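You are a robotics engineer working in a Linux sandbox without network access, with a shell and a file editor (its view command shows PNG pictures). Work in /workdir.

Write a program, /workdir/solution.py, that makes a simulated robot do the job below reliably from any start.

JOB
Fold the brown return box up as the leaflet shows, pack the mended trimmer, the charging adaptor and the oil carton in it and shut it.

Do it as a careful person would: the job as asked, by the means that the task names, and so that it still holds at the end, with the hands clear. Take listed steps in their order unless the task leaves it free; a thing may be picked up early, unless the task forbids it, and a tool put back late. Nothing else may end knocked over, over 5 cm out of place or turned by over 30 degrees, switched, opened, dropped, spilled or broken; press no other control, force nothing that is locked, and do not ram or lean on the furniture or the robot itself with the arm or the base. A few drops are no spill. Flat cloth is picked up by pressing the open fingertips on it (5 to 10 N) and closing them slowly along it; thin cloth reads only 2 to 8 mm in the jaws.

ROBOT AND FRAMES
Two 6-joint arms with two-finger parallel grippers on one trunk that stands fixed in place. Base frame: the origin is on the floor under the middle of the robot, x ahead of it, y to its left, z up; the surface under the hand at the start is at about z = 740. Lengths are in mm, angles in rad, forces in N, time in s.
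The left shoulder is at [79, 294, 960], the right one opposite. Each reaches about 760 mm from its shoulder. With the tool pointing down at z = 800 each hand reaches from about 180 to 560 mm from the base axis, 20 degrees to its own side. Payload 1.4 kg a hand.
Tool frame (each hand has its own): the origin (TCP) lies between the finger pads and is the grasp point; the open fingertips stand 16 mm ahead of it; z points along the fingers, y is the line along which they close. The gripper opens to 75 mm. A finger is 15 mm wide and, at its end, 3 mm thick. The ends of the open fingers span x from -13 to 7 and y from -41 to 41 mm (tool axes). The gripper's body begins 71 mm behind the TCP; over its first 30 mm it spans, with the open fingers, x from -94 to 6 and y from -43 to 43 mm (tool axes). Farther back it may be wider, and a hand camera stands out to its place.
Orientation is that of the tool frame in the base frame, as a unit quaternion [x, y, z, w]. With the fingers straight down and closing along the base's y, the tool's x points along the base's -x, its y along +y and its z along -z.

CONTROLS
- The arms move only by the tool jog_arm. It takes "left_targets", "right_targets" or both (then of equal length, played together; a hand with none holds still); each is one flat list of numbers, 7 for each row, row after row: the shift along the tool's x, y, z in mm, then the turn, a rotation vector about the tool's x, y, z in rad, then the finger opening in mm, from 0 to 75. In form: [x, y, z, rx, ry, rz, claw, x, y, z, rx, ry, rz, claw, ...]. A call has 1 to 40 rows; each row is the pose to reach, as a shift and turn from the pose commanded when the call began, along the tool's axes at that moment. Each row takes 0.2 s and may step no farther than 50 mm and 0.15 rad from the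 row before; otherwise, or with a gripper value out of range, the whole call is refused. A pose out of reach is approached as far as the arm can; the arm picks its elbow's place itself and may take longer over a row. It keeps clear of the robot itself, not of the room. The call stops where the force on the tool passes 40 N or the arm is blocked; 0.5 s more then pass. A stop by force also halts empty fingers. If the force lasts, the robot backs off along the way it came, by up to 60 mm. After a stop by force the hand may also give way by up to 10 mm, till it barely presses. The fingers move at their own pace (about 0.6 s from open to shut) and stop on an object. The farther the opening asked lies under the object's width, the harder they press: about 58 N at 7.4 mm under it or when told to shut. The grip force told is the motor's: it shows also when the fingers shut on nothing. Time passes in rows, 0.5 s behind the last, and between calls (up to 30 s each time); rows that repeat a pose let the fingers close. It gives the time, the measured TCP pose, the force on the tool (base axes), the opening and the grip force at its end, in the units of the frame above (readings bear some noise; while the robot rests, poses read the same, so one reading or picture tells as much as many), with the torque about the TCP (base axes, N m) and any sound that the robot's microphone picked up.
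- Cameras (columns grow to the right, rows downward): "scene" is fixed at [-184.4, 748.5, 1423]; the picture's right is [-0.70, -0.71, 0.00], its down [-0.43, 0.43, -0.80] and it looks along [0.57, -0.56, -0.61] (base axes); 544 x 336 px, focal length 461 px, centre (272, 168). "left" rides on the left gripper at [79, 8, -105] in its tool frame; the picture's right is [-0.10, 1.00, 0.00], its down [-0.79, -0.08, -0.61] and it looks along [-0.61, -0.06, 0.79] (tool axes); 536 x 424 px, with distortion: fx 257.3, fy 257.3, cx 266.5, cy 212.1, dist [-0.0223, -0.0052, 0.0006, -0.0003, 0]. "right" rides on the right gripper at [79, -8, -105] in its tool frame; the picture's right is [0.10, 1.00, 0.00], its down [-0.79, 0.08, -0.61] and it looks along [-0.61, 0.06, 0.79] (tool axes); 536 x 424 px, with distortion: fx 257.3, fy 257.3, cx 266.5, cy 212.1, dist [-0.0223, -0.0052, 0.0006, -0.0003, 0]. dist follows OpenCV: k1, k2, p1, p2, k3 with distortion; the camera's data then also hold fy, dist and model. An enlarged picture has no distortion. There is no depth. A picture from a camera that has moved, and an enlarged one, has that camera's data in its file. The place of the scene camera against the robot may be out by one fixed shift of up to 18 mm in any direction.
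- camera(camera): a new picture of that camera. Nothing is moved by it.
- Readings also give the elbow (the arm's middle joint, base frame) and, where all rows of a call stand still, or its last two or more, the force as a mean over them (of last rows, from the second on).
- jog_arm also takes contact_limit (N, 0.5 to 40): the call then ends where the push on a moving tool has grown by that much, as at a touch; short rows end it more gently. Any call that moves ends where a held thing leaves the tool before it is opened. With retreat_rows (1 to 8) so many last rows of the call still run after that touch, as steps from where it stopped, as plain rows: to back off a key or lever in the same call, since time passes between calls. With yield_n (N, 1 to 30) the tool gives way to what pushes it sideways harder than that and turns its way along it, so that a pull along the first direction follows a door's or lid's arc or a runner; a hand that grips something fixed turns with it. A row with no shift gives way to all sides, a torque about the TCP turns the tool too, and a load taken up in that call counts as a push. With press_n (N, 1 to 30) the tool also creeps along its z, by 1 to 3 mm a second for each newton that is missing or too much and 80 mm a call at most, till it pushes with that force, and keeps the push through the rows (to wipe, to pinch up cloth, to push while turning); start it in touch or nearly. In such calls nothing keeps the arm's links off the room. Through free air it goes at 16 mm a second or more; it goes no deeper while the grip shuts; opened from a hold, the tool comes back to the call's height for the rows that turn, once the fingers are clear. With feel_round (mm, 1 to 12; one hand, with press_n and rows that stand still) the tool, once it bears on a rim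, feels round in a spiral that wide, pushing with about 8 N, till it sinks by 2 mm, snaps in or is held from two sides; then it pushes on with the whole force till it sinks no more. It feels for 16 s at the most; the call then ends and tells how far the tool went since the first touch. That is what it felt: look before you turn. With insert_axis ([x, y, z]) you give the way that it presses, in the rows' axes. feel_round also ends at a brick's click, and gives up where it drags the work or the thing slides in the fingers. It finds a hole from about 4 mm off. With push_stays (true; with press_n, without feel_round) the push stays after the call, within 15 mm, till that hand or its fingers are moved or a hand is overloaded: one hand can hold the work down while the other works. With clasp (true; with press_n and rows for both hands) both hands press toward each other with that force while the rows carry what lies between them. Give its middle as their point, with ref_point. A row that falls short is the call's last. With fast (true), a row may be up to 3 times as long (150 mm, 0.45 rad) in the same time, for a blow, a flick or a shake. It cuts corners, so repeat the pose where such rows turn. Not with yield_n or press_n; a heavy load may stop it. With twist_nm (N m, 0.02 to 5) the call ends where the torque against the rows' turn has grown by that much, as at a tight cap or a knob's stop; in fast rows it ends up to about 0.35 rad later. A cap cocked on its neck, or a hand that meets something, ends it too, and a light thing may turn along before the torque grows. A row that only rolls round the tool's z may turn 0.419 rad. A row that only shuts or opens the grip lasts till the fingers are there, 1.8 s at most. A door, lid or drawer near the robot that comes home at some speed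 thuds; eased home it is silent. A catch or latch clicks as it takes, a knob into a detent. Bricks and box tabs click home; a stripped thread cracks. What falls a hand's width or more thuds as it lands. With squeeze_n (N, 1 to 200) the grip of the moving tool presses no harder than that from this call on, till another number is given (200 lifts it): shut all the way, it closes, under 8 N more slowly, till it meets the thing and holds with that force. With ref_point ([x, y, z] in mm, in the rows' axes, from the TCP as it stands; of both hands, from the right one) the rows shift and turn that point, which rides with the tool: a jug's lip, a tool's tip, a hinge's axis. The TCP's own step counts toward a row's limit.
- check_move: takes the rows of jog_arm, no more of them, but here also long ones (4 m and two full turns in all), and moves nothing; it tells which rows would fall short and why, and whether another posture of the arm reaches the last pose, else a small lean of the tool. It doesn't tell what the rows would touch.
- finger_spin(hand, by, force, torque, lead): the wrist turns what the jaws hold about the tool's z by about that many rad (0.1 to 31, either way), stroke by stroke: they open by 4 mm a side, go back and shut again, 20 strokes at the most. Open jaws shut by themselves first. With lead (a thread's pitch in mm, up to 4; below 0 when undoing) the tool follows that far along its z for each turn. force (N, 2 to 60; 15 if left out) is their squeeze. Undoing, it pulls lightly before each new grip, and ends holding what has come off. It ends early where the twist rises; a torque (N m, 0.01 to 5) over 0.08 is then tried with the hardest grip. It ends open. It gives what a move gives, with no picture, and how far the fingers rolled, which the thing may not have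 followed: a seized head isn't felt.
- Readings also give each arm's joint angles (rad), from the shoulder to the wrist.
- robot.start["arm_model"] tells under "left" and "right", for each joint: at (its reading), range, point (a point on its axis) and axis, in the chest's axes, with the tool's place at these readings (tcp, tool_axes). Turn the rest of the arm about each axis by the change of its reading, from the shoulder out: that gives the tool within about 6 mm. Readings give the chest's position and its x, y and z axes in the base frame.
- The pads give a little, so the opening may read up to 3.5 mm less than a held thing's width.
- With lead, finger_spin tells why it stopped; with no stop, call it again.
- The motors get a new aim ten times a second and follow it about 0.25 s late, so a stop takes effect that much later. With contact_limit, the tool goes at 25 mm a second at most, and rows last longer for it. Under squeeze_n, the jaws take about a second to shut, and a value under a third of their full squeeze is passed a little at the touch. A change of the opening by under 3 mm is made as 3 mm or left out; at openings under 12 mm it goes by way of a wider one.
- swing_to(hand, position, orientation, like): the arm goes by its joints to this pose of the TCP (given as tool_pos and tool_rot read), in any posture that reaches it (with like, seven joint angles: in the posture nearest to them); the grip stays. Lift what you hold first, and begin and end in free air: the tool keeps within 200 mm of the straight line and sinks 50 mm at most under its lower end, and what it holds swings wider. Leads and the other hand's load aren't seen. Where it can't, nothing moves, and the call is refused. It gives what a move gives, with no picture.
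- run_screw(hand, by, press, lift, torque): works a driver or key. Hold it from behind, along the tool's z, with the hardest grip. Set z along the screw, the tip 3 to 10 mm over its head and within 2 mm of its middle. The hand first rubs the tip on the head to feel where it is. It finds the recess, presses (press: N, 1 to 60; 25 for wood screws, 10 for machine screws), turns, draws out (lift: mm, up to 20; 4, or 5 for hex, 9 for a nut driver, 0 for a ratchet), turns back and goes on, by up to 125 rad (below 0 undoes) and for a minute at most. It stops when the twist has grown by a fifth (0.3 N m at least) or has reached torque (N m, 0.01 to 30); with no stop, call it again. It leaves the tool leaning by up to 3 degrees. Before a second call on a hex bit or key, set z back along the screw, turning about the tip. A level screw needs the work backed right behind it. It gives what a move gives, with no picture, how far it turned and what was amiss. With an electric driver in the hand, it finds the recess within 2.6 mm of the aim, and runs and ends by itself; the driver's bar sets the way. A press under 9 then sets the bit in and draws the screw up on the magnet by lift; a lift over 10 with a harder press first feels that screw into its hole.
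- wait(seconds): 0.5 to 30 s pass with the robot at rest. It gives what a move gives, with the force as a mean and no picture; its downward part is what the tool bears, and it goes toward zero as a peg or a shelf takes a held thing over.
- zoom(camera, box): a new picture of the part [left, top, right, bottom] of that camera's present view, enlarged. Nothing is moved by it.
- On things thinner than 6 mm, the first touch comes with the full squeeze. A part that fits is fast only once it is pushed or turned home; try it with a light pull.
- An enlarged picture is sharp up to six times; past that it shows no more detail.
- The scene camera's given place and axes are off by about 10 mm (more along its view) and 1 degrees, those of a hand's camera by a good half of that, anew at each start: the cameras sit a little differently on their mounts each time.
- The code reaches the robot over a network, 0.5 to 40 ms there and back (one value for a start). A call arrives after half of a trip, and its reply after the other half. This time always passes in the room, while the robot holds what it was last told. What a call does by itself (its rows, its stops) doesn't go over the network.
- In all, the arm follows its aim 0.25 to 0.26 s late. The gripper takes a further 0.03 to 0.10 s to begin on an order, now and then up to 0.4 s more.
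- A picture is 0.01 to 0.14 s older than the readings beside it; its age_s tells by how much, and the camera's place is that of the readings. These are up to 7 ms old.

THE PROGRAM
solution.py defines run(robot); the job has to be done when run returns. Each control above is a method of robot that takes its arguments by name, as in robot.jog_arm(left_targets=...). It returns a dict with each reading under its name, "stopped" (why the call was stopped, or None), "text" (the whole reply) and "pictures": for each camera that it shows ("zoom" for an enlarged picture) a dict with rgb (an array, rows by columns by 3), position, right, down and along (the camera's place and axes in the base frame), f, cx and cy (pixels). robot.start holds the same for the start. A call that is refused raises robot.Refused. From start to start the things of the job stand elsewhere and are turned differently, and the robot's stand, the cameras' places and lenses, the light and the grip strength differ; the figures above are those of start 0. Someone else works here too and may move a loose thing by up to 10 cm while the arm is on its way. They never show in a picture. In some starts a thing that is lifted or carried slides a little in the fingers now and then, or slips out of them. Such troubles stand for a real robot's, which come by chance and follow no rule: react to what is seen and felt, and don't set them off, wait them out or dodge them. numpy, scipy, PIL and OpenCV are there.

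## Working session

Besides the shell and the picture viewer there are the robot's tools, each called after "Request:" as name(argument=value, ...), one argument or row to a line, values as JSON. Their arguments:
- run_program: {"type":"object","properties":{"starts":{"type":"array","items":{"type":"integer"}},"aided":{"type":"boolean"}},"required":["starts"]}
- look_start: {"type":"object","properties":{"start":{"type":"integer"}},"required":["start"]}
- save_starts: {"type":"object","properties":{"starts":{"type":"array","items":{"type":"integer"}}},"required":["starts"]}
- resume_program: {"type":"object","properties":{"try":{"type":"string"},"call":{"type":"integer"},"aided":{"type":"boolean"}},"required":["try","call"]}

Start 0 reads:
time: 0.0
left_tool_pos: [338.4, 204.1, 952.7]
left_tool_rot: [0.002, 1.0, 0.001, 0.002]
left_contact_force: [-0.4, -0.3, -0.4]
left_torque: [-0.02, 0.0, -0.03]
left_width: 75.1
left_finger_force: 0.1
left_joint angles: [0.291, 0.248, 0.0, 1.655, 1.237, 1.574, 0.288]
left_elbow: [141.1, 275.9, 1216.1]
right_tool_pos: [313.7, -116.4, 972.3]
right_tool_rot: [0.0, 1.0, 0.004, 0.002]
right_contact_force: [-0.9, 0.0, -0.2]
right_torque: [0.0, 0.01, 0.02]
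right_width: 75.1
right_finger_force: 0.1
right_joint angles: [0.552, 0.291, 0.0, 1.52, 1.323, 1.566, 0.55]
right_elbow: [141.2, -250.0, 1212.8]
chest position: [0.1, -0.1, 960.1]
chest axes: [[1.0, -0.0004, 0.0], [0.0004, 1.0, 0.0], [0.0, 0.0, 1.0]]
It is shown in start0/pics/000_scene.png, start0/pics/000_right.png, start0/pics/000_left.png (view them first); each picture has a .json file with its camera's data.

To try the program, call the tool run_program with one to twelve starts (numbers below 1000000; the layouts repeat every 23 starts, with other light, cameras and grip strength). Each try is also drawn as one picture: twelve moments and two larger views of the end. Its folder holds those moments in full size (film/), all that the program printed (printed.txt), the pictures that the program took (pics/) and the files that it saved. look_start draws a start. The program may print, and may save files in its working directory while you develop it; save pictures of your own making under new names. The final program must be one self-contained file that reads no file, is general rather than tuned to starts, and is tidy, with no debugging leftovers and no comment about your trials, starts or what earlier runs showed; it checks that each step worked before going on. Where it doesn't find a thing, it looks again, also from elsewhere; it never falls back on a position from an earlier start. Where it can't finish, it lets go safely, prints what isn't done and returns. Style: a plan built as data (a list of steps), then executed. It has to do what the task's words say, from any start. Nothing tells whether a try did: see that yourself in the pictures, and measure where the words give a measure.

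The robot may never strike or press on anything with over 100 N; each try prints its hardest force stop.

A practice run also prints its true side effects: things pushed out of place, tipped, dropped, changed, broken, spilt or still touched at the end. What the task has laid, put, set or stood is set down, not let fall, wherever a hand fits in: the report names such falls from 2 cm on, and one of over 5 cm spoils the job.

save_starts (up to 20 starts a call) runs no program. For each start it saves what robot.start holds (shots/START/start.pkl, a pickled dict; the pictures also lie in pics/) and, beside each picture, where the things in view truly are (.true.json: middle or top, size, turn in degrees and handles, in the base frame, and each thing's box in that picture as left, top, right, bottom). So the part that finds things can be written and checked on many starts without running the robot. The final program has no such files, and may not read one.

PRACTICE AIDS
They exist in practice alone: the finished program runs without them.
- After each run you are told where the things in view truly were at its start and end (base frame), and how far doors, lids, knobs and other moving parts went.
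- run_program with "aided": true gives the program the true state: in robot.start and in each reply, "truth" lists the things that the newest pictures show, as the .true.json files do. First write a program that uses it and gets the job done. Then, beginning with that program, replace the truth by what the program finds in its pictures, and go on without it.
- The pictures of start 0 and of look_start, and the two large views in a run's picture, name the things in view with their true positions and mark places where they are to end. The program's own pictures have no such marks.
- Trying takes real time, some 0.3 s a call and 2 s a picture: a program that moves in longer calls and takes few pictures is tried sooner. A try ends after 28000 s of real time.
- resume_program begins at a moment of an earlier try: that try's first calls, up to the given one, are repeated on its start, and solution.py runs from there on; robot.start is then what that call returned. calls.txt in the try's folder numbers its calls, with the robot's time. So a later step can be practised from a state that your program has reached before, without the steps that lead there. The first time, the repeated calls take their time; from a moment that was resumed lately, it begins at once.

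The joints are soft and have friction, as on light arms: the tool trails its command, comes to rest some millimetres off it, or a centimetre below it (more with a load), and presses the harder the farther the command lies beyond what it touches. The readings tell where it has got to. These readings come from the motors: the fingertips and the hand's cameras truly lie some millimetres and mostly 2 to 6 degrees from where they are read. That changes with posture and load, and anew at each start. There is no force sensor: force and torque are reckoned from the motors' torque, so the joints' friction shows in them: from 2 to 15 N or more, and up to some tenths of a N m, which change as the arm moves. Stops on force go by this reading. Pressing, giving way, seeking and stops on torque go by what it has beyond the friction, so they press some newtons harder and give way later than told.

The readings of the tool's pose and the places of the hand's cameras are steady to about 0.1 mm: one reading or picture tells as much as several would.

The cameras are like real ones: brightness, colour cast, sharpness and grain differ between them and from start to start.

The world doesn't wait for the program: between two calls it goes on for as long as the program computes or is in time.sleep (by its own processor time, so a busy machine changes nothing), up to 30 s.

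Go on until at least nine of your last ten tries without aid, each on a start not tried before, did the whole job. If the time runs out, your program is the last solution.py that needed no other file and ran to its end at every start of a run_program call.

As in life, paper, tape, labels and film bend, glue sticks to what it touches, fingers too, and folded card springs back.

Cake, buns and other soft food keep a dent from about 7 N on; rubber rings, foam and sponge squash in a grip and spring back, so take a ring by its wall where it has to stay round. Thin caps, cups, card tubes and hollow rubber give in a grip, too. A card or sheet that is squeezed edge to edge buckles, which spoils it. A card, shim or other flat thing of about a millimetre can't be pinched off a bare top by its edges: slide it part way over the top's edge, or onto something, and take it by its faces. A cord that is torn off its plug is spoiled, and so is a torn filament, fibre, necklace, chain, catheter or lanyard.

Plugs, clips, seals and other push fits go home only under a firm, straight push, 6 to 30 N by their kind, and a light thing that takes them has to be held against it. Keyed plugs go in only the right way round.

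```bash
cd /workdir; ls -laR . | head -50; cat start0/pics/*.json; nproc; free -g; python3 --version
```

```text
.:
total 16
drwxr-xr-x  4 agent agent 4096 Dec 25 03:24 .
drwxr-xr-x 22 root  root  4096 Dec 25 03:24 ..
drwxr-xr-x  2 agent agent 4096 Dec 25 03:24 pics
drwxr-xr-x  3 agent agent 4096 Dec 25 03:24 start0

./pics:
total 8
drwxr-xr-x 2 agent agent 4096 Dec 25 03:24 .
drwxr-xr-x 4 agent agent 4096 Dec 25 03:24 ..

./start0:
total 12
drwxr-xr-x 3 agent agent 4096 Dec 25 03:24 .
drwxr-xr-x 4 agent agent 4096 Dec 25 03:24 ..
drwxr-xr-x 2 agent agent 4096 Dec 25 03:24 pics

./start0/pics:
total 932
drwxr-xr-x 2 agent agent   4096 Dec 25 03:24 .
drwxr-xr-x 3 agent agent   4096 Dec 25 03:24 ..
-rw-r--r-- 1 agent agent    274 Jan  1  1970 000_left.json
-rw-r--r-- 1 agent agent 324700 Jan  1  1970 000_left.png
-rw-r--r-- 1 agent agent    276 Jan  1  1970 000_right.json
-rw-r--r-- 1 agent agent 328512 Jan  1  1970 000_right.png
-rw-r--r-- 1 agent agent    195 Jan  1  1970 000_scene.json
-rw-r--r-- 1 agent agent 273631 Jan  1  1970 000_scene.png
{"position": [259.6, 212.6, 1057.4], "right": [0.1003, 0.995, 0.0019], "down": [0.7836, -0.08, 0.6161], "along": [0.6132, -0.0603, -0.7877], "f": 257.3, "cx": 266.5, "cy": 212.1, "fy": 257.3, "dist": [-0.0223, -0.0052, 0.0006, -0.0003, 0], "model": "radial", "age_s": 0.043}{"position": [234.2, -125.3, 1077.3], "right": [-0.0982, 0.9952, 0.0069], "down": [0.7831, 0.073, 0.6176], "along": [0.6141, 0.0661, -0.7864], "f": 257.3, "cx": 266.5, "cy": 212.1, "fy": 257.3, "dist": [-0.0223, -0.0052, 0.0006, -0.0003, 0], "model": "radial", "age_s": 0.045}{"position": [-184.4, 748.5, 1423.0], "right": [-0.7014, -0.7128, 0.0], "down": [-0.432, 0.4251, -0.7954], "along": [0.567, -0.5579, -0.606], "f": 460.7, "cx": 272.0, "cy": 168.0, "age_s":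 0.036}2
               total        used        free      shared  buff/cache   available
Mem:               3           0           3           0           0           3
Swap:              0           0           0
Python 3.13.15
```

View /workdir/start0/pics/000_scene.png

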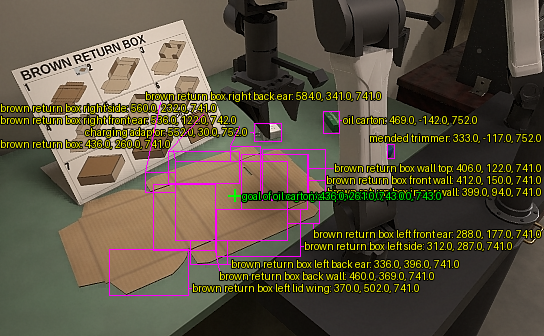

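View /workdir/start0/pics/000_right.png

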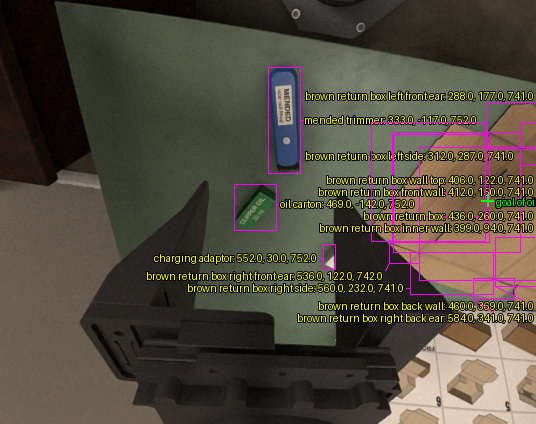

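View /workdir/start0/pics/000_left.png

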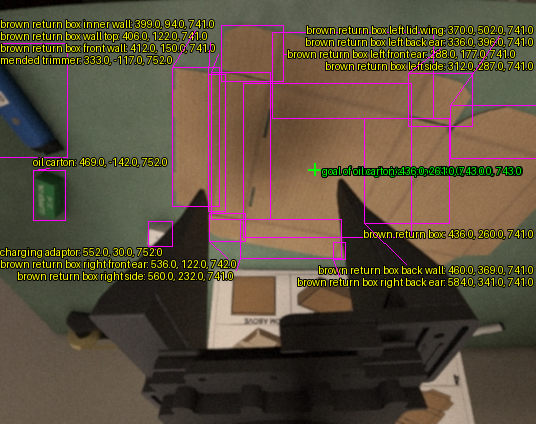

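Request:
save_starts(
  starts=[0,1,2,3,4,5,6,7,8,9,10,11],
)

```text
shots/0: start.pkl, pics/000_scene.true.json, pics/000_right.true.json, pics/000_left.true.json
shots/1: start.pkl, pics/000_scene.true.json, pics/000_right.true.json, pics/000_left.true.json
shots/2: start.pkl, pics/000_scene.true.json, pics/000_right.true.json, pics/000_left.true.json
shots/3: start.pkl, pics/000_scene.true.json, pics/000_right.true.json, pics/000_left.true.json
shots/4: start.pkl, pics/000_scene.true.json, pics/000_right.true.json, pics/000_left.true.json
shots/5: start.pkl, pics/000_scene.true.json, pics/000_right.true.json, pics/000_left.true.json
shots/6: start.pkl, pics/000_scene.true.json, pics/000_right.true.json, pics/000_left.true.json
shots/7: start.pkl, pics/000_scene.true.json, pics/000_right.true.json, pics/000_left.true.json
shots/8: start.pkl, pics/000_scene.true.json, pics/000_right.true.json, pics/000_left.true.json
shots/9: start.pkl, pics/000_scene.true.json, pics/000_right.true.json, pics/000_left.true.json
shots/10: start.pkl, pics/000_scene.true.json, pics/000_right.true.json, pics/000_left.true.json
shots/11: start.pkl, pics/000_scene.true.json, pics/000_right.true.json, pics/000_left.true.json
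```

```bash
cd /workdir; ls shots/0/pics; cat shots/0/pics/000_scene.true.json; echo; python3 -c "
import pickle
d=pickle.load(open('shots/0/start.pkl','rb'))
for k,v in d.items():
    if k=='pictures':
        for c,p in v.items(): print(c,{kk:(vv if kk!='rgb' else vv.shape) for kk,vv in p.items()})
    else: print(k,':',v)
"
```

```text
000_left.json
000_left.png
000_left.true.json
000_right.json
000_right.png
000_right.true.json
000_scene.json
000_scene.png
000_scene.true.json
{"time_s": 0.0, "things": [{"name": "brown return box", "centre": [436.0, 260.0, 741.0], "size": [203.0, 173.0, 3.0], "yaw": -12.0, "tilt": 0, "foot_top_z": [740.0, 743.0], "box": [175, 161, 287, 240]}, {"name": "mended trimmer", "centre": [333.0, -117.0, 752.0], "size": [127.0, 33.0, 24.0], "yaw": 14.0, "tilt": 0, "foot_top_z": [740.0, 764.0], "box": [387, 144, 394, 158]}, {"name": "brown return box inside", "top": [436.0, 261.0, 743.0], "size": [176.0, 136.0], "yaw": -12.0}, {"name": "charging adaptor", "centre": [552.0, 30.0, 752.0], "size": [68.0, 38.0, 25.0], "yaw": 70.0, "tilt": 0, "foot_top_z": [740.0, 765.0], "box": [254, 123, 281, 141]}, {"name": "oil carton", "centre": [469.0, -142.0, 752.0], "size": [72.0, 28.0, 24.0], "yaw": 152.0, "tilt": 0, "foot_top_z": [740.0, 764.0], "box": [323, 111, 339, 133]}, {"name": "brown return box left front ear", "centre": [288.0, 177.0, 741.0], "handles": [[293.0, 153.0, 741.0]], "moves": "turns", "axis": [-0.98, 0.22, 0.0], "pivot": [293.0, 206.0, 741.0], "now": -0.0, "shut_open": [90.0, 0.0], "box": [287, 200, 319, 223]}, {"name": "brown return box left side", "centre": [312.0, 287.0, 741.0], "moves": "turns", "axis": [0.22, 0.98, 0.0], "pivot": [337.0, 281.0, 741.0], "now": 0.0, "shut_open": [90.0, 0.0], "box": [216, 209, 300, 256]}, {"name": "brown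 return box front wall", "centre": [412.0, 150.0, 741.0], "moves": "turns", "axis": [-0.98, 0.22, 0.0], "pivot": [417.0, 175.0, 741.0], "now": -0.0, "shut_open": [90.0, 0.0], "box": [241, 154, 307, 209]}, {"name": "brown return box wall top", "centre": [406.0, 122.0, 741.0], "moves": "turns", "axis": [-0.98, 0.22, 0.0], "pivot": [406.0, 125.0, 741.0], "now": 0.0, "shut_open": [90.0, 0.0], "box": [260, 154, 308, 200]}, {"name": "brown return box inner wall", "centre": [399.0, 94.0, 741.0], "handles": [[396.0, 77.0, 741.0]], "moves": "turns", "axis": [-0.98, 0.22, 0.0], "pivot": [405.0, 119.0, 741.0], "now": 0.0, "shut_open": [90.0, 0.0], "box": [262, 149, 325, 199]}, {"name": "brown return box left back ear", "centre": [336.0, 396.0, 741.0], "handles": [[351.0, 415.0, 741.0]], "moves": "turns", "axis": [0.98, -0.22, 0.0], "pivot": [329.0, 368.0, 741.0], "now": 0.0, "shut_open": [90.0, 0.0], "box": [190, 240, 227, 264]}, {"name": "brown return box back wall", "centre": [460.0, 369.0, 741.0], "moves": "turns", "axis": [0.98, -0.22, 0.0], "pivot": [455.0, 344.0, 741.0], "now": 0.0, "shut_open": [90.0, 0.0], "box": [153, 184, 215, 250]}, {"name": "brown return box right front ear", "centre": [536.0, 122.0, 742.0], "handles": [[527.0, 101.0, 742.0]], "moves": "turns", "axis": [-0.98, 0.22, 0.0], "pivot": [543.0, 151.0, 742.0], "now": -0.0, "shut_open": [90.0, 0.0], "box": [230, 146, 260, 161]}, {"name": "brown return box right side", "centre": [560.0, 232.0, 741.0], "moves": "turns", "axis": [-0.22, -0.98, 0.0], "pivot": [535.0, 238.0, 741.0], "now": -0.0, "shut_open": [90.0, 0.0], "box": [168, 151, 239, 183]}, {"name": "brown return box right back ear", "centre": [584.0, 341.0, 741.0], "handles": [[585.0, 364.0, 741.0]], "moves": "turns", "axis": [0.98, -0.22, 0.0], "pivot":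 [579.0, 313.0, 741.0], "now": 0.0, "shut_open": [90.0, 0.0], "box": [145, 172, 175, 192]}, {"name": "brown return box left lid wing", "centre": [370.0, 502.0, 741.0], "handles": [[358.0, 517.0, 741.0]], "moves": "turns", "axis": [0.22, 0.98, 0.0], "pivot": [388.0, 495.0, 741.0], "now": 0.0, "shut_open": [90.0, 0.0], "box": [109, 249, 188, 295]}]}
stopped : None
text : time: 0.0
left_tool_pos: [338.4, 204.1, 952.7]
left_tool_rot: [0.002, 1.0, 0.001, 0.002]
left_contact_force: [-0.4, -0.3, -0.4]
left_torque: [-0.02, 0.0, -0.03]
left_width: 75.1
left_finger_force: 0.1
left_joint angles: [0.291, 0.248, 0.0, 1.655, 1.237, 1.574, 0.288]
left_elbow: [141.1, 275.9, 1216.1]
right_tool_pos: [313.7, -116.4, 972.3]
right_tool_rot: [0.0, 1.0, 0.004, 0.002]
right_contact_force: [-0.9, 0.0, -0.2]
right_torque: [0.0, 0.01, 0.02]
right_width: 75.1
right_finger_force: 0.1
right_joint angles: [0.552, 0.291, 0.0, 1.52, 1.323, 1.566, 0.55]
right_elbow: [141.2, -250.0, 1212.8]
chest position: [0.1, -0.1, 960.1]
chest axes: [[1.0, -0.0004, 0.0], [0.0004, 1.0, 0.0], [0.0, 0.0, 1.0]]
time : 0.0
left_tool_pos : [338.4, 204.1, 952.7]
left_tool_rot : [0.002, 1.0, 0.001, 0.002]
left_contact_force : [-0.4, -0.3, -0.4]
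left_torque : [-0.02, 0.0, -0.03]
left_width : 75.1
left_finger_force : 0.1
left_joint angles : [0.291, 0.248, 0.0, 1.655, 1.237, 1.574, 0.288]
left_elbow : [141.1, 275.9, 1216.1]
right_tool_pos : [313.7, -116.4, 972.3]
right_tool_rot : [0.0, 1.0, 0.004, 0.002]
right_contact_force : [-0.9, 0.0, -0.2]
right_torque : [0.0, 0.01, 0.02]
right_width : 75.1
right_finger_force : 0.1
right_joint angles : [0.552, 0.291, 0.0, 1.52, 1.323, 1.566, 0.55]
right_elbow : [141.2, -250.0, 1212.8]
chest position : [0.1, -0.1, 960.1]
chest axes : [[1.0, -0.0004, 0.0], [0.0004, 1.0, 0.0], [0.0, 0.0, 1.0]]
scene {'position': array([-184.4,  748.5, 1423. ]), 'right': array([-0.7014, -0.7128,  0.    ]), 'down': array([-0.432 ,  0.4251, -0.7954]), 'along': array([ 0.567 , -0.5579, -0.606 ]), 'f': 460.7, 'cx': 272.0, 'cy': 168.0, 'age_s': 0.036, 'rgb': (336, 544, 3)}
right {'position': array([ 234.2, -125.3, 1077.3]), 'right': array([-0.0982,  0.9952,  0.0069]), 'down': array([0.7831, 0.073 , 0.6176]), 'along': array([ 0.6141,  0.0661, -0.7864]), 'f': 257.3, 'cx': 266.5, 'cy': 212.1, 'fy': 257.3, 'dist': array([-0.0223, -0.0052,  0.0006, -0.0003,  0.    ]), 'model': 'radial', 'age_s': 0.045, 'rgb': (424, 536, 3)}
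left {'position': array([ 259.6,  212.6, 1057.4]), 'right': array([0.1003, 0.995 , 0.0019]), 'down': array([ 0.7836, -0.08  ,  0.6161]), 'along': array([ 0.6132, -0.0603, -0.7877]), 'f': 257.3, 'cx': 266.5, 'cy': 212.1, 'fy': 257.3, 'dist': array([-0.0223, -0.0052,  0.0006, -0.0003,  0.    ]), 'model': 'radial', 'age_s': 0.043, 'rgb': (424, 536, 3)}
arm_model : {'left': {'at': [0.2906, 0.24749, 0.0, 1.65405, 1.23779, 1.57359, 0.28833], 'range': [[-2.58309, 3.01942], [-1.53589, 2.05949], [0.0, 0.0], [0.03491, 3.05433], [-1.53589, 1.53589], [0.03491, 3.10669], [-2.05949, 2.05949]], 'point': [[60.0, 300.0, -40.9], [79.2, 294.2, 0.0], [79.2, 294.2, 0.0], [141.1, 275.7, 256.0], [381.8, 203.7, 233.1], [419.8, 192.4, 159.2], [382.0, 203.8, 123.8]], 'axis': [[0.0, 0.0, -1.0], [0.2866, 0.9581, 0.0], [0.0, 0.0, 0.0], [0.2866, 0.9581, 0.0], [0.2866, 0.9581, 0.0], [0.9581, -0.2866, 0.0022], [-0.0028, -0.002, 1.0]], 'slides': [False, False, False, False, False, False, False], 'tcp': [338.4, 204.1, -7.3], 'tool_axes': [[-1.0, 0.0023, -0.0028], [0.0023, 1.0, 0.002], [0.0028, 0.002, -1.0]]}, 'right': {'at': [0.55065, 0.29077, 0.0, 1.52088, 1.32244, 1.56573, 0.54978], 'range': [[-2.58309, 3.01942], [-1.53589, 2.05949], [0.0, 0.0], [0.03491, 3.05433], [-1.53589, 1.53589], [0.03491, 3.10669], [-2.05949, 2.05949]], 'point': [[60.0, -300.0, -40.9], [77.0, -289.5, 0.0], [77.0, -289.5, 0.0], [141.5, -249.9, 252.9], [356.5, -117.9, 252.8], [390.6, -97.0, 179.1], [357.1, -117.4, 143.5]], 'axis': [[0.0, 0.0, 1.0], [-0.5232, 0.8522, 0.0], [0.0, 0.0, 0.0], [-0.5232, 0.8522, 0.0], [-0.5232, 0.8522, 0.0], [-0.8522, -0.5232, -0.0076], [0.0038, 0.0083, -1.0]], 'slides': [False, False, False, False, False, False, False], 'tcp': [313.6, -116.3, 12.3], 'tool_axes': [[-1.0, -0.0009, -0.0038], [-0.0009, 1.0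, 0.0083], [0.0038, 0.0083, -1.0]]}}
```

Request:
save_starts(
  starts=[12,13,14,15,16,17,18,19,20,21,22],
)

```text
shots/12: start.pkl, pics/000_scene.true.json, pics/000_right.true.json, pics/000_left.true.json
shots/13: start.pkl, pics/000_scene.true.json, pics/000_right.true.json, pics/000_left.true.json
shots/14: start.pkl, pics/000_scene.true.json, pics/000_right.true.json, pics/000_left.true.json
shots/15: start.pkl, pics/000_scene.true.json, pics/000_right.true.json, pics/000_left.true.json
shots/16: start.pkl, pics/000_scene.true.json, pics/000_right.true.json, pics/000_left.true.json
shots/17: start.pkl, pics/000_scene.true.json, pics/000_right.true.json, pics/000_left.true.json
shots/18: start.pkl, pics/000_scene.true.json, pics/000_right.true.json, pics/000_left.true.json
shots/19: start.pkl, pics/000_scene.true.json, pics/000_right.true.json, pics/000_left.true.json
shots/20: start.pkl, pics/000_scene.true.json, pics/000_right.true.json, pics/000_left.true.json
shots/21: start.pkl, pics/000_scene.true.json, pics/000_right.true.json, pics/000_left.true.json
shots/22: start.pkl, pics/000_scene.true.json, pics/000_right.true.json, pics/000_left.true.json
```

```bash
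cd /workdir; mkdir -p tmp; python3 -c "
from PIL import Image
import numpy as np
ims=[Image.open(f'shots/{i}/pics/000_scene.png') for i in range(23)]
W,H=ims[0].size
for k in range(2):
    o=Image.new('RGB',(W*3,H*4))
    for i,im in enumerate(ims[k*12:k*12+12]): o.paste(im,((i%3)*W,(i//3)*H))
    o.save(f'tmp/sc{k}.png')
ims[0].resize((W*3,H*3),Image.LANCZOS).save('tmp/s0.png')
"
python3 - <<'E'
import json
for s in range(23):
    T={}
    for c in ['scene','left','right']:
        for t in json.load(open(f'/workdir/shots/{s}/pics/000_{c}.true.json'))['things']: T[t['name']]=t
    print(s,[ (n.split()[-1],T[n]['centre'],T[n]['size'],T[n]['yaw']) for n in ['brown return box','mended trimmer','charging adaptor','oil carton'] if n in T], [n for n in T if not n.startswith('brown') and n not in ['mended trimmer','charging adaptor','oil carton']])
E
```

```text
0 [('box', [436.0, 260.0, 741.0], [203.0, 173.0, 3.0], -12.0), ('trimmer', [333.0, -117.0, 752.0], [127.0, 33.0, 24.0], 14.0), ('adaptor', [552.0, 30.0, 752.0], [68.0, 38.0, 25.0], 70.0), ('carton', [469.0, -142.0, 752.0], [72.0, 28.0, 24.0], 152.0)] []
1 [('box', [450.0, 99.0, 741.0], [203.0, 173.0, 3.0], 2.0), ('trimmer', [507.0, -148.0, 752.0], [127.0, 33.0, 24.0], 16.0), ('adaptor', [376.0, -335.0, 752.0], [68.0, 38.0, 25.0], 177.0), ('carton', [569.0, -307.0, 752.0], [72.0, 28.0, 24.0], -99.0)] []
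2 [('box', [324.0, 239.0, 741.0], [203.0, 173.0, 3.0], 31.0), ('trimmer', [432.0, 9.0, 752.0], [127.0, 33.0, 24.0], 18.0), ('adaptor', [265.0, -142.0, 752.0], [68.0, 38.0, 25.0], -18.0), ('carton', [284.0, -58.0, 752.0], [72.0, 28.0, 24.0], -171.0)] []
3 [('box', [354.0, 88.0, 741.0], [203.0, 173.0, 3.0], -1.0), ('trimmer', [530.0, -230.0, 752.0], [127.0, 33.0, 24.0], 141.0), ('adaptor', [224.0, -325.0, 752.0], [68.0, 38.0, 25.0], -150.0), ('carton', [383.0, -392.0, 752.0], [72.0, 28.0, 24.0], -143.0)] []
4 [('box', [388.0, 132.0, 741.0], [203.0, 173.0, 3.0], 8.0), ('trimmer', [464.0, -161.0, 752.0], [127.0, 33.0, 24.0], -176.0), ('adaptor', [319.0, -219.0, 752.0], [68.0, 38.0, 25.0], 29.0), ('carton', [435.0, -299.0, 752.0], [72.0, 28.0, 24.0], 94.0)] []
5 [('box', [380.0, 28.0, 741.0], [203.0, 173.0, 3.0], 4.0), ('trimmer', [527.0, -190.0, 752.0], [127.0, 33.0, 24.0], -167.0), ('adaptor', [297.0, -235.0, 752.0], [68.0, 38.0, 25.0], -32.0), ('carton', [384.0, -363.0, 752.0], [72.0, 28.0, 24.0], 89.0)] []
6 [('box', [452.0, 115.0, 741.0], [203.0, 173.0, 3.0], 10.0), ('trimmer', [516.0, -214.0, 752.0], [127.0, 33.0, 24.0], 28.0), ('adaptor', [506.0, -339.0, 752.0], [68.0, 38.0, 25.0], -7.0), ('carton', [315.0, -275.0, 752.0], [72.0, 28.0, 24.0], -99.0)] []
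7 [('box', [480.0, 190.0, 741.0], [203.0, 173.0, 3.0], -10.0), ('trimmer', [396.0, -81.0, 752.0], [127.0, 33.0, 24.0], 8.0), ('adaptor', [456.0, -210.0, 752.0], [68.0, 38.0, 25.0], 108.0), ('carton', [506.0, -86.0, 752.0], [72.0, 28.0, 24.0], -77.0)] []
8 [('box', [477.0, 83.0, 741.0], [203.0, 173.0, 3.0], -2.0), ('trimmer', [581.0, -183.0, 752.0], [127.0, 33.0, 24.0], -12.0), ('adaptor', [417.0, -340.0, 752.0], [68.0, 38.0, 25.0], -156.0), ('carton', [537.0, -309.0, 752.0], [72.0, 28.0, 24.0], -112.0)] []
9 [('box', [387.0, 118.0, 741.0], [203.0, 173.0, 3.0], -7.0), ('trimmer', [516.0, -151.0, 752.0], [127.0, 33.0, 24.0], -147.0), ('adaptor', [517.0, -331.0, 752.0], [68.0, 38.0, 25.0], -91.0), ('carton', [275.0, -158.0, 752.0], [72.0, 28.0, 24.0], -47.0)] []
10 [('box', [320.0, 76.0, 741.0], [203.0, 173.0, 3.0], 7.0), ('trimmer', [332.0, -225.0, 752.0], [127.0, 33.0, 24.0], 20.0), ('adaptor', [266.0, -310.0, 752.0], [68.0, 38.0, 25.0], -21.0), ('carton', [188.0, -144.0, 752.0], [72.0, 28.0, 24.0], -167.0)] []
11 [('box', [476.0, 181.0, 741.0], [203.0, 173.0, 3.0], 21.0), ('trimmer', [521.0, -65.0, 752.0], [127.0, 33.0, 24.0], 6.0), ('adaptor', [495.0, -182.0, 752.0], [68.0, 38.0, 25.0], -45.0), ('carton', [623.0, -143.0, 752.0], [72.0, 28.0, 24.0], -60.0)] []
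12 [('box', [510.0, 237.0, 741.0], [203.0, 173.0, 3.0], 41.0), ('trimmer', [590.0, 12.0, 752.0], [127.0, 33.0, 24.0], -144.0), ('adaptor', [488.0, -143.0, 752.0], [68.0, 38.0, 25.0], 144.0), ('carton', [643.0, -149.0, 752.0], [72.0, 28.0, 24.0], 145.0)] []
13 [('box', [415.0, 76.0, 741.0], [203.0, 173.0, 3.0], -4.0), ('trimmer', [373.0, -177.0, 752.0], [127.0, 33.0, 24.0], -173.0), ('adaptor', [474.0, -297.0, 752.0], [68.0, 38.0, 25.0], 2.0), ('carton', [589.0, -210.0, 752.0], [72.0, 28.0, 24.0], 174.0)] []
14 [('box', [529.0, 60.0, 741.0], [203.0, 173.0, 3.0], 29.0), ('trimmer', [603.0, -262.0, 752.0], [127.0, 33.0, 24.0], 80.0), ('adaptor', [473.0, -240.0, 752.0], [68.0, 38.0, 25.0], 155.0), ('carton', [362.0, -202.0, 752.0], [72.0, 28.0, 24.0], -33.0)] []
15 [('box', [392.0, 125.0, 741.0], [203.0, 173.0, 3.0], 38.0), ('trimmer', [301.0, -256.0, 752.0], [127.0, 33.0, 24.0], 32.0), ('adaptor', [311.0, -131.0, 752.0], [68.0, 38.0, 25.0], -148.0), ('carton', [421.0, -176.0, 752.0], [72.0, 28.0, 24.0], 94.0)] []
16 [('box', [489.0, 90.0, 741.0], [203.0, 173.0, 3.0], 7.0), ('trimmer', [567.0, -153.0, 752.0], [127.0, 33.0, 24.0], -156.0), ('adaptor', [694.0, -199.0, 752.0], [68.0, 38.0, 25.0], 163.0), ('carton', [436.0, -190.0, 752.0], [72.0, 28.0, 24.0], -124.0)] []
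17 [('box', [360.0, 138.0, 741.0], [203.0, 173.0, 3.0], 29.0), ('trimmer', [419.0, -252.0, 752.0], [127.0, 33.0, 24.0], 103.0), ('adaptor', [251.0, -138.0, 752.0], [68.0, 38.0, 25.0], 2.0), ('carton', [297.0, -267.0, 752.0], [72.0, 28.0, 24.0], -116.0)] []
18 [('box', [367.0, 70.0, 741.0], [203.0, 173.0, 3.0], 3.0), ('trimmer', [425.0, -163.0, 752.0], [127.0, 33.0, 24.0], 146.0), ('adaptor', [283.0, -177.0, 752.0], [68.0, 38.0, 25.0], -9.0), ('carton', [330.0, -319.0, 752.0], [72.0, 28.0, 24.0], -160.0)] []
19 [('box', [337.0, 33.0, 741.0], [203.0, 173.0, 3.0], 18.0), ('trimmer', [551.0, -184.0, 752.0], [127.0, 33.0, 24.0], -124.0), ('adaptor', [330.0, -272.0, 752.0], [68.0, 38.0, 25.0], 63.0), ('carton', [431.0, -226.0, 752.0], [72.0, 28.0, 24.0], 139.0)] []
20 [('box', [440.0, 207.0, 741.0], [203.0, 173.0, 3.0], -5.0), ('trimmer', [462.0, -89.0, 752.0], [127.0, 33.0, 24.0], -158.0), ('adaptor', [444.0, -212.0, 752.0], [68.0, 38.0, 25.0], -57.0), ('carton', [620.0, -35.0, 752.0], [72.0, 28.0, 24.0], -164.0)] []
21 [('box', [421.0, 32.0, 741.0], [203.0, 173.0, 3.0], 21.0), ('trimmer', [512.0, -218.0, 752.0], [127.0, 33.0, 24.0], -169.0), ('adaptor', [256.0, -169.0, 752.0], [68.0, 38.0, 25.0], 86.0), ('carton', [369.0, -243.0, 752.0], [72.0, 28.0, 24.0], -144.0)] []
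22 [('box', [433.0, 194.0, 741.0], [203.0, 173.0, 3.0], 13.0), ('trimmer', [556.0, -121.0, 752.0], [127.0, 33.0, 24.0], 114.0), ('adaptor', [337.0, -195.0, 752.0], [68.0, 38.0, 25.0], -156.0), ('carton', [426.0, -115.0, 752.0], [72.0, 28.0, 24.0], 110.0)] []
```

View /workdir/tmp/s0.png

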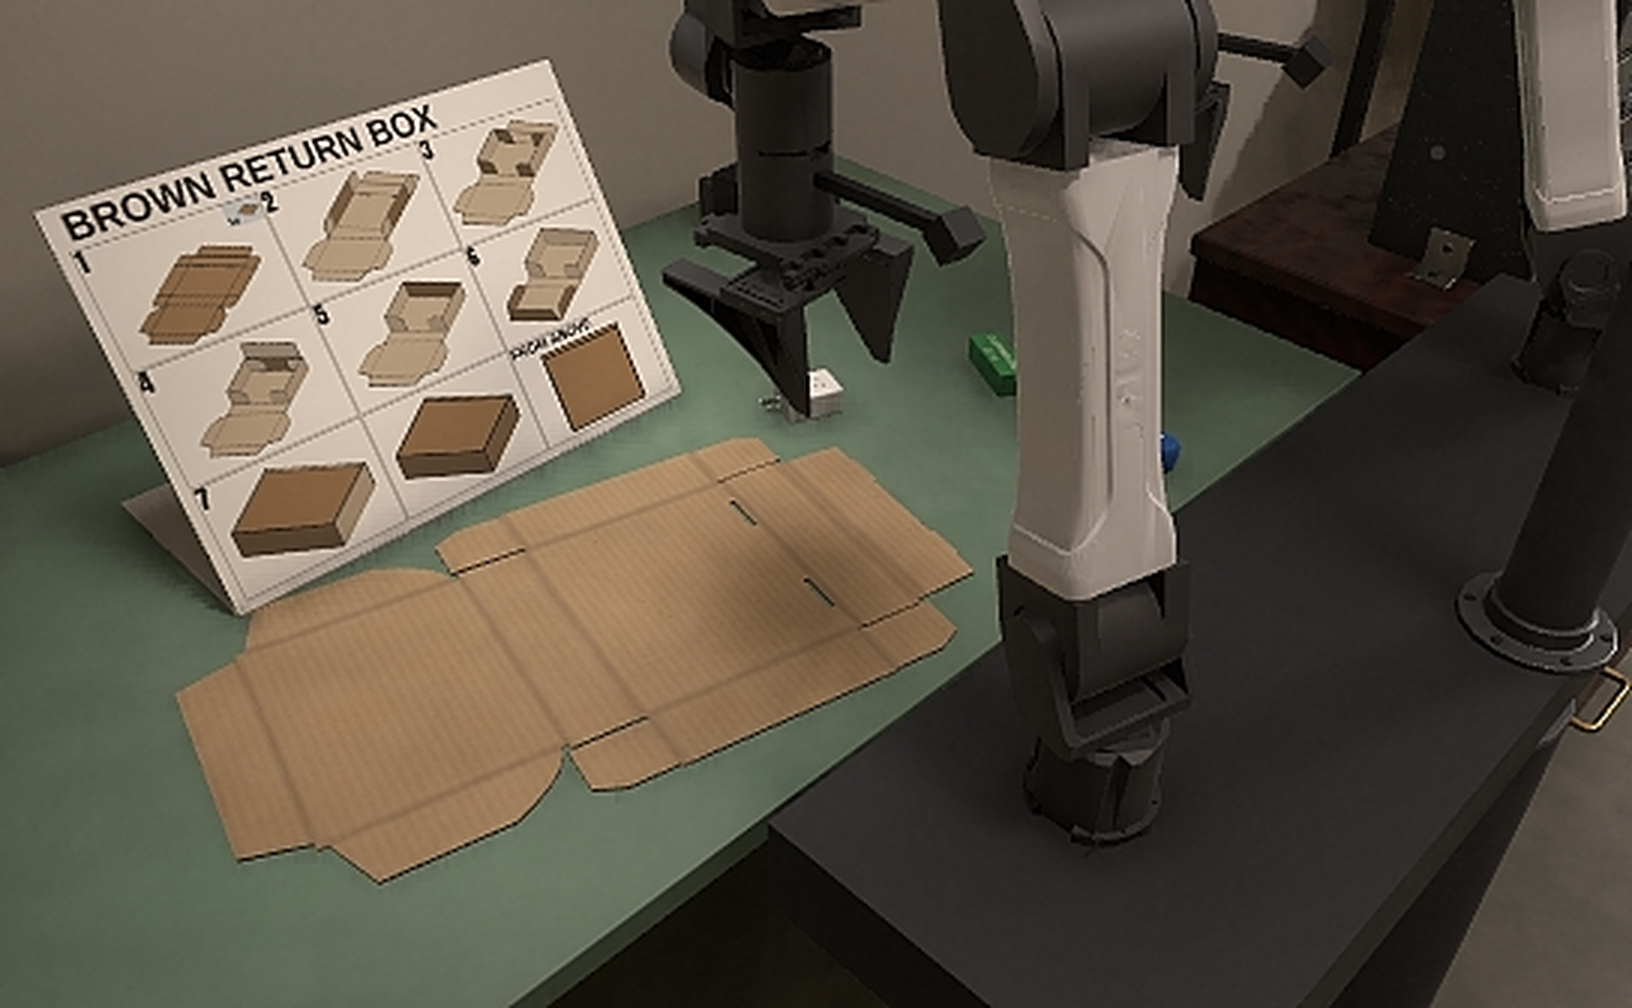

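View /workdir/tmp/sc0.png

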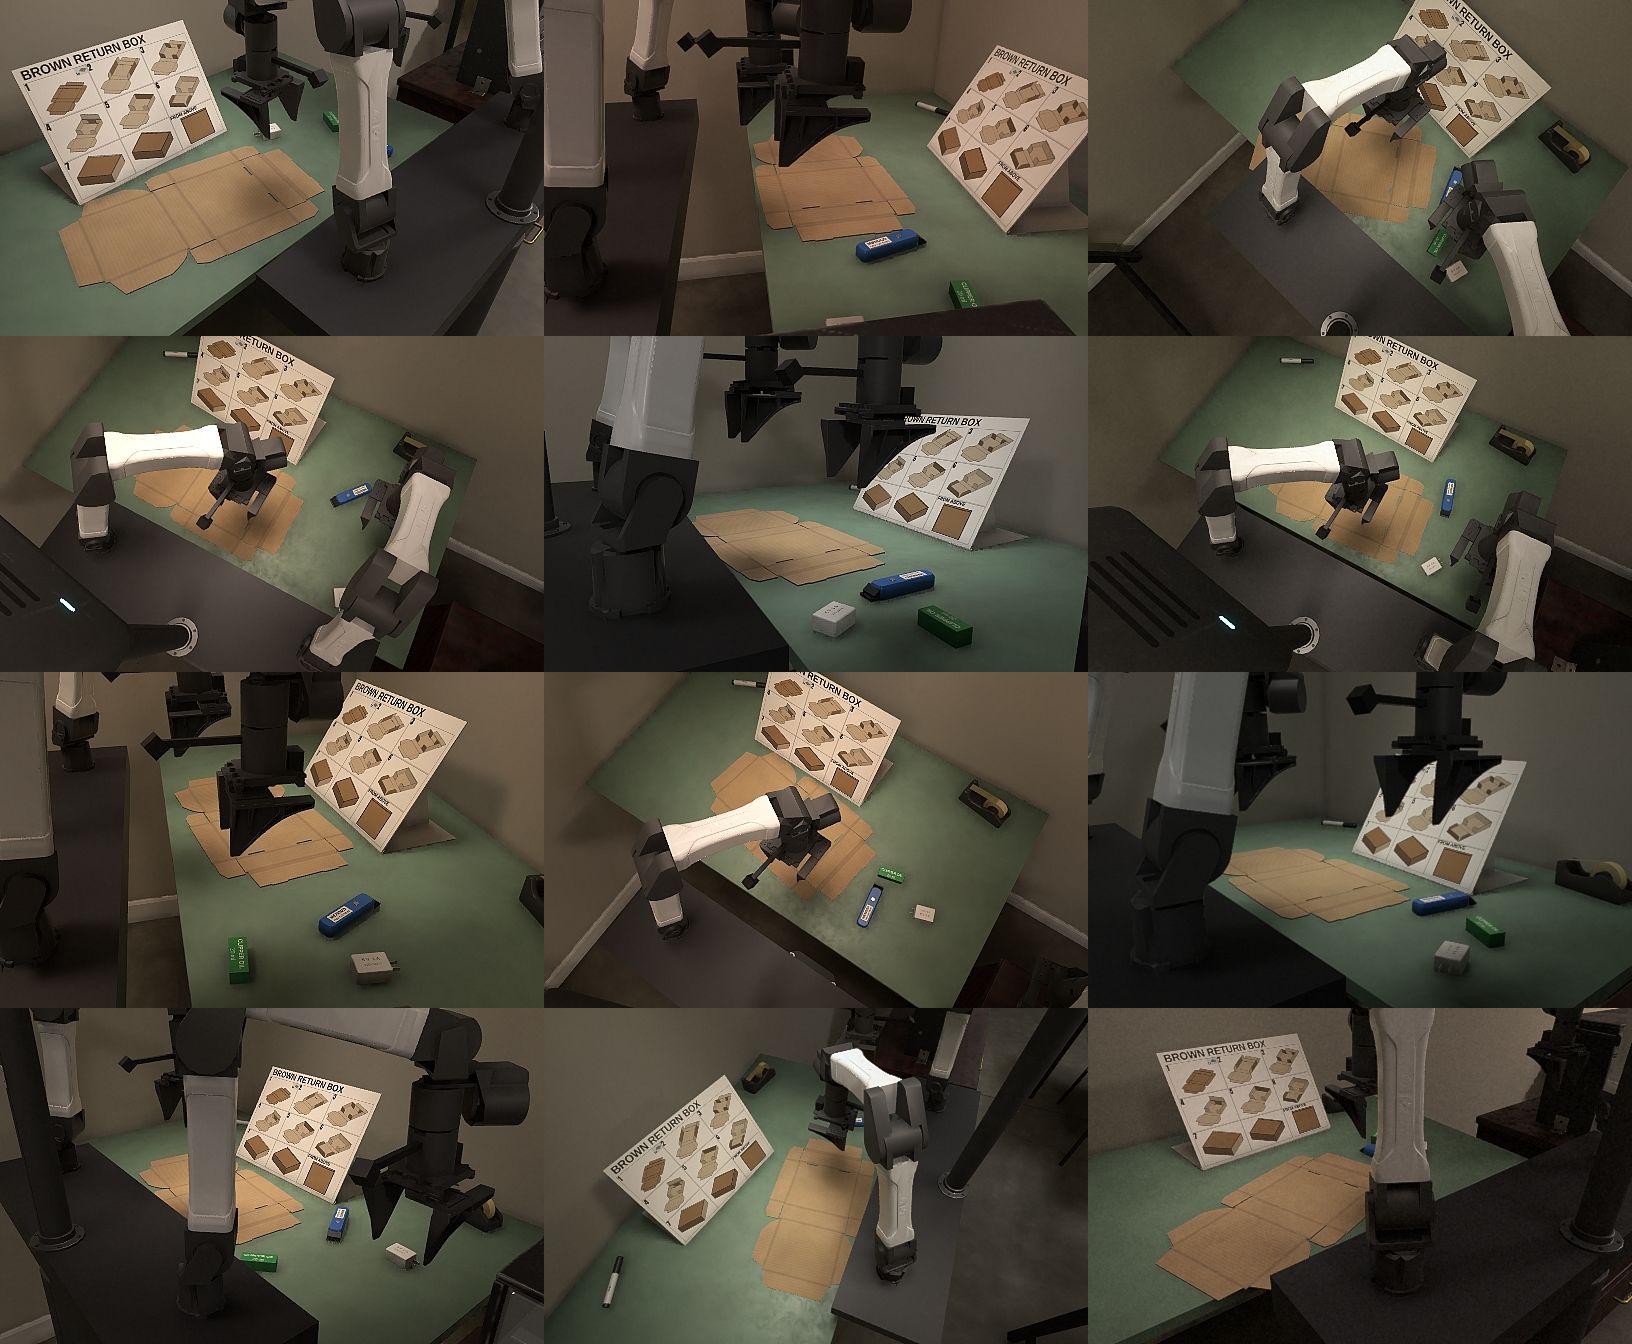

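```bash
cd /workdir; cat > solution.py <<'E'
import numpy as np
from PIL import Image
def run(robot):
    def z(cam,box,n):
        r=robot.zoom(camera=cam,box=box)
        p=r['pictures']['zoom']
        print(n,p['rgb'].shape,{k:v for k,v in p.items() if k!='rgb'})
        Image.fromarray(p['rgb']).save(n+'.png')
    z('scene',[0,10,240,210],'all')
    z('scene',[15,50,115,125],'a1')
    z('scene',[80,35,180,110],'a2')
    z('scene',[130,25,220,100],'a3')
    z('scene',[40,95,140,170],'a4')
    z('scene',[105,75,205,150],'a5')
    z('scene',[60,125,160,200],'a7')
    z('scene',[60,60,100,85],'a0')
    z('scene',[50,140,200,300],'b1')
    z('scene',[180,135,335,265],'b2')
    print(robot.start.get('truth'))
E
python3 - <<'E'
import json
for s in [0,3,5,10]:
    T={}
    for c in ['scene','left','right']:
        for t in json.load(open(f'/workdir/shots/{s}/pics/000_{c}.true.json'))['things']: T[t['name']]=t
    print(s,list(T))
E
```

```text
0 ['brown return box', 'mended trimmer', 'brown return box inside', 'charging adaptor', 'oil carton', 'brown return box left front ear', 'brown return box left side', 'brown return box front wall', 'brown return box wall top', 'brown return box inner wall', 'brown return box left back ear', 'brown return box back wall', 'brown return box right front ear', 'brown return box right side', 'brown return box right back ear', 'brown return box left lid wing']
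3 ['brown return box', 'mended trimmer', 'brown return box inside', 'charging adaptor', 'oil carton', 'brown return box left front ear', 'brown return box left side', 'brown return box front wall', 'brown return box wall top', 'brown return box inner wall', 'brown return box left back ear', 'brown return box back wall', 'brown return box right front ear', 'brown return box right side', 'brown return box right back ear', 'brown return box left lid wing']
5 ['brown return box', 'mended trimmer', 'brown return box inside', 'charging adaptor', 'oil carton', 'brown return box left side', 'brown return box left back ear', 'brown return box left front ear', 'brown return box back wall', 'brown return box front wall', 'brown return box wall top', 'brown return box inner wall', 'brown return box left lid wing', 'brown return box lid', 'brown return box right side', 'brown return box right back ear']
10 ['brown return box', 'mended trimmer', 'brown return box inside', 'charging adaptor', 'oil carton', 'brown return box front wall', 'brown return box left side', 'brown return box left front ear', 'brown return box wall top', 'brown return box inner wall', 'brown return box back wall', 'brown return box left back ear', 'brown return box right side', 'brown return box right front ear', 'brown return box right back ear', 'brown return box lid']
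```

Request:
run_program(
  starts=[0],
  aided=true,
)

```text
start 0: the program ran to its end; ended at 1 s after 10 calls; force stops 0; side effects: none; picture: runs/003_start0/film.png
truly, at the start (base frame, mm): brown return box middle [436.0, 260.0, 741.0], turned -12.0 degrees; mended trimmer middle [333.0, -117.0, 752.0], turned 14.0 degrees; brown return box inside top [436.0, 261.0, 743.0], turned -12.0 degrees; charging adaptor middle [552.0, 30.0, 752.0], turned 70.0 degrees; oil carton middle [469.0, -142.0, 752.0], turned 152.0 degrees; brown return box left front ear middle [288.0, 177.0, 741.0], turned to -0.0 degrees (shut 90.0, open 0.0); brown return box left side middle [312.0, 287.0, 741.0], turned to 0.0 degrees (shut 90.0, open 0.0); brown return box front wall middle [412.0, 150.0, 741.0], turned to -0.0 degrees (shut 90.0, open 0.0); brown return box wall top middle [406.0, 122.0, 741.0], turned to 0.0 degrees (shut 90.0, open 0.0); brown return box inner wall middle [399.0, 94.0, 741.0], turned to 0.0 degrees (shut 90.0, open 0.0); brown return box left back ear middle [336.0, 396.0, 741.0], turned to 0.0 degrees (shut 90.0, open 0.0); brown return box back wall middle [460.0, 369.0, 741.0], turned to 0.0 degrees (shut 90.0, open 0.0); brown return box right front ear middle [536.0, 122.0, 742.0], turned to -0.0 degrees (shut 90.0, open 0.0); brown return box right side middle [560.0, 232.0, 741.0], turned to -0.0 degrees (shut 90.0, open 0.0); brown return box right back ear middle [584.0, 341.0, 741.0], turned to 0.0 degrees (shut 90.0, open 0.0); brown return box left lid wing middle [370.0, 502.0, 741.0], turned to 0.0 degrees (shut 90.0, open 0.0)
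truly, at the end (base frame, mm): brown return box middle [436.0, 260.0, 741.0], turned -12.0 degrees; mended trimmer middle [333.0, -117.0, 752.0], turned 14.0 degrees; brown return box inside top [436.0, 261.0, 743.0], turned -12.0 degrees; charging adaptor middle [552.0, 30.0, 752.0], turned 70.0 degrees; oil carton middle [469.0, -142.0, 752.0], turned 152.0 degrees; brown return box left front ear middle [288.0, 177.0, 741.0], turned to -0.0 degrees (shut 90.0, open 0.0); brown return box left side middle [312.0, 287.0, 741.0], turned to 0.0 degrees (shut 90.0, open 0.0); brown return box front wall middle [412.0, 150.0, 741.0], turned to -0.0 degrees (shut 90.0, open 0.0); brown return box wall top middle [406.0, 122.0, 741.0], turned to 0.0 degrees (shut 90.0, open 0.0); brown return box inner wall middle [399.0, 94.0, 741.0], turned to 0.0 degrees (shut 90.0, open 0.0); brown return box left back ear middle [336.0, 396.0, 741.0], turned to 0.0 degrees (shut 90.0, open 0.0); brown return box back wall middle [460.0, 369.0, 741.0], turned to 0.0 degrees (shut 90.0, open 0.0); brown return box right front ear middle [536.0, 122.0, 742.0], turned to -0.0 degrees (shut 90.0, open 0.0); brown return box right side middle [560.0, 232.0, 741.0], turned to -0.0 degrees (shut 90.0, open 0.0); brown return box right back ear middle [584.0, 341.0, 741.0], turned to 0.0 degrees (shut 90.0, open 0.0); brown return box left lid wing middle [370.0, 502.0, 741.0], turned to 0.0 degrees (shut 90.0, open 0.0)
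truly, parts that move: brown return box left front ear turns from 90 (shut) to 0 (open) degrees: -0 at the start, -0 to -0 on the way, -0 at the end; brown return box left side turns from 90 (shut) to 0 (open) degrees: 0 at the start, 0 to 0 on the way, 0 at the end; brown return box front wall turns from 90 (shut) to 0 (open) degrees: -0 at the start, -0 to -0 on the way, -0 at the end; brown return box wall top turns from 90 (shut) to 0 (open) degrees: 0 at the start, 0 to 0 on the way, 0 at the end; brown return box inner wall turns from 90 (shut) to 0 (open) degrees: 0 at the start, 0 to 0 on the way, 0 at the end; brown return box left back ear turns from 90 (shut) to 0 (open) degrees: 0 at the start, 0 to 0 on the way, 0 at the end; brown return box back wall turns from 90 (shut) to 0 (open) degrees: 0 at the start, 0 to 0 on the way, 0 at the end; brown return box right front ear turns from 90 (shut) to 0 (open) degrees: -0 at the start, -0 to -0 on the way, -0 at the end
': 0, 'foot_top_z': [740.0, 765.0]}, {'name': 'oil carton', 'centre': [469.0, -142.0, 752.0], 'size': [72.0, 28.0, 24.0], 'yaw': 152.0, 'tilt': 0, 'foot_top_z': [740.0, 764.0]}, {'name': 'brown return box left front ear', 'centre': [288.0, 177.0, 741.0], 'handles': [[293.0, 153.0, 741.0]], 'moves': 'turns', 'axis': [-0.98, 0.22, 0.0], 'pivot': [293.0, 206.0, 741.0], 'now': -0.0, 'shut_open': [90.0, 0.0]}, {'name': 'brown return box left side', 'centre': [312.0, 287.0, 741.0], 'moves': 'turns', 'axis': [0.22, 0.98, 0.0], 'pivot': [337.0, 281.0, 741.0], 'now': 0.0, 'shut_open': [90.0, 0.0]}, {'name': 'brown return box front wall', 'centre': [412.0, 150.0, 741.0], 'moves': 'turns', 'axis': [-0.98, 0.22, 0.0], 'pivot': [417.0, 175.0, 741.0], 'now': -0.0, 'shut_open': [90.0, 0.0]}, {'name': 'brown return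 box wall top', 'centre': [406.0, 122.0, 741.0], 'moves': 'turns', 'axis': [-0.98, 0.22, 0.0], 'pivot': [406.0, 125.0, 741.0], 'now': 0.0, 'shut_open': [90.0, 0.0]}, {'name': 'brown return box inner wall', 'centre': [399.0, 94.0, 741.0], 'handles': [[396.0, 77.0, 741.0]], 'moves': 'turns', 'axis': [-0.98, 0.22, 0.0], 'pivot': [405.0, 119.0, 741.0], 'now': 0.0, 'shut_open': [90.0, 0.0]}, {'name': 'brown return box left back ear', 'centre': [336.0, 396.0, 741.0], 'handles': [[351.0, 415.0, 741.0]], 'moves': 'turns', 'axis': [0.98, -0.22, 0.0], 'pivot': [329.0, 368.0, 741.0], 'now': 0.0, 'shut_open': [90.0, 0.0]}, {'name': 'brown return box back wall', 'centre': [460.0, 369.0, 741.0], 'moves': 'turns', 'axis': [0.98, -0.22, 0.0], 'pivot': [455.0, 344.0, 741.0], 'now': 0.0, 'shut_open': [90.0, 0.0]}, {'name': 'brown return box right front ear', 'centre': [536.0, 122.0, 742.0], 'handles': [[527.0, 101.0, 742.0]], 'moves': 'turns', 'axis': [-0.98, 0.22, 0.0], 'pivot': [543.0, 151.0, 742.0], 'now': -0.0, 'shut_open': [90.0, 0.0]}, {'name': 'brown return box right side', 'centre': [560.0, 232.0, 741.0], 'moves': 'turns', 'axis': [-0.22, -0.98, 0.0], 'pivot': [535.0, 238.0, 741.0], 'now': -0.0, 'shut_open': [90.0, 0.0]}, {'name': 'brown return box right back ear', 'centre': [584.0, 341.0, 741.0], 'handles': [[585.0, 364.0, 741.0]], 'moves': 'turns', 'axis': [0.98, -0.22, 0.0], 'pivot': [579.0, 313.0, 741.0], 'now': 0.0, 'shut_open': [90.0, 0.0]}, {'name': 'brown return box left lid wing', 'centre': [370.0, 502.0, 741.0], 'handles': [[358.0, 517.0, 741.0]], 'moves': 'turns', 'axis': [0.22, 0.98, 0.0], 'pivot': [388.0, 495.0, 741.0], 'now': 0.0, 'shut_open': [90.0, 0.0]}]
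```

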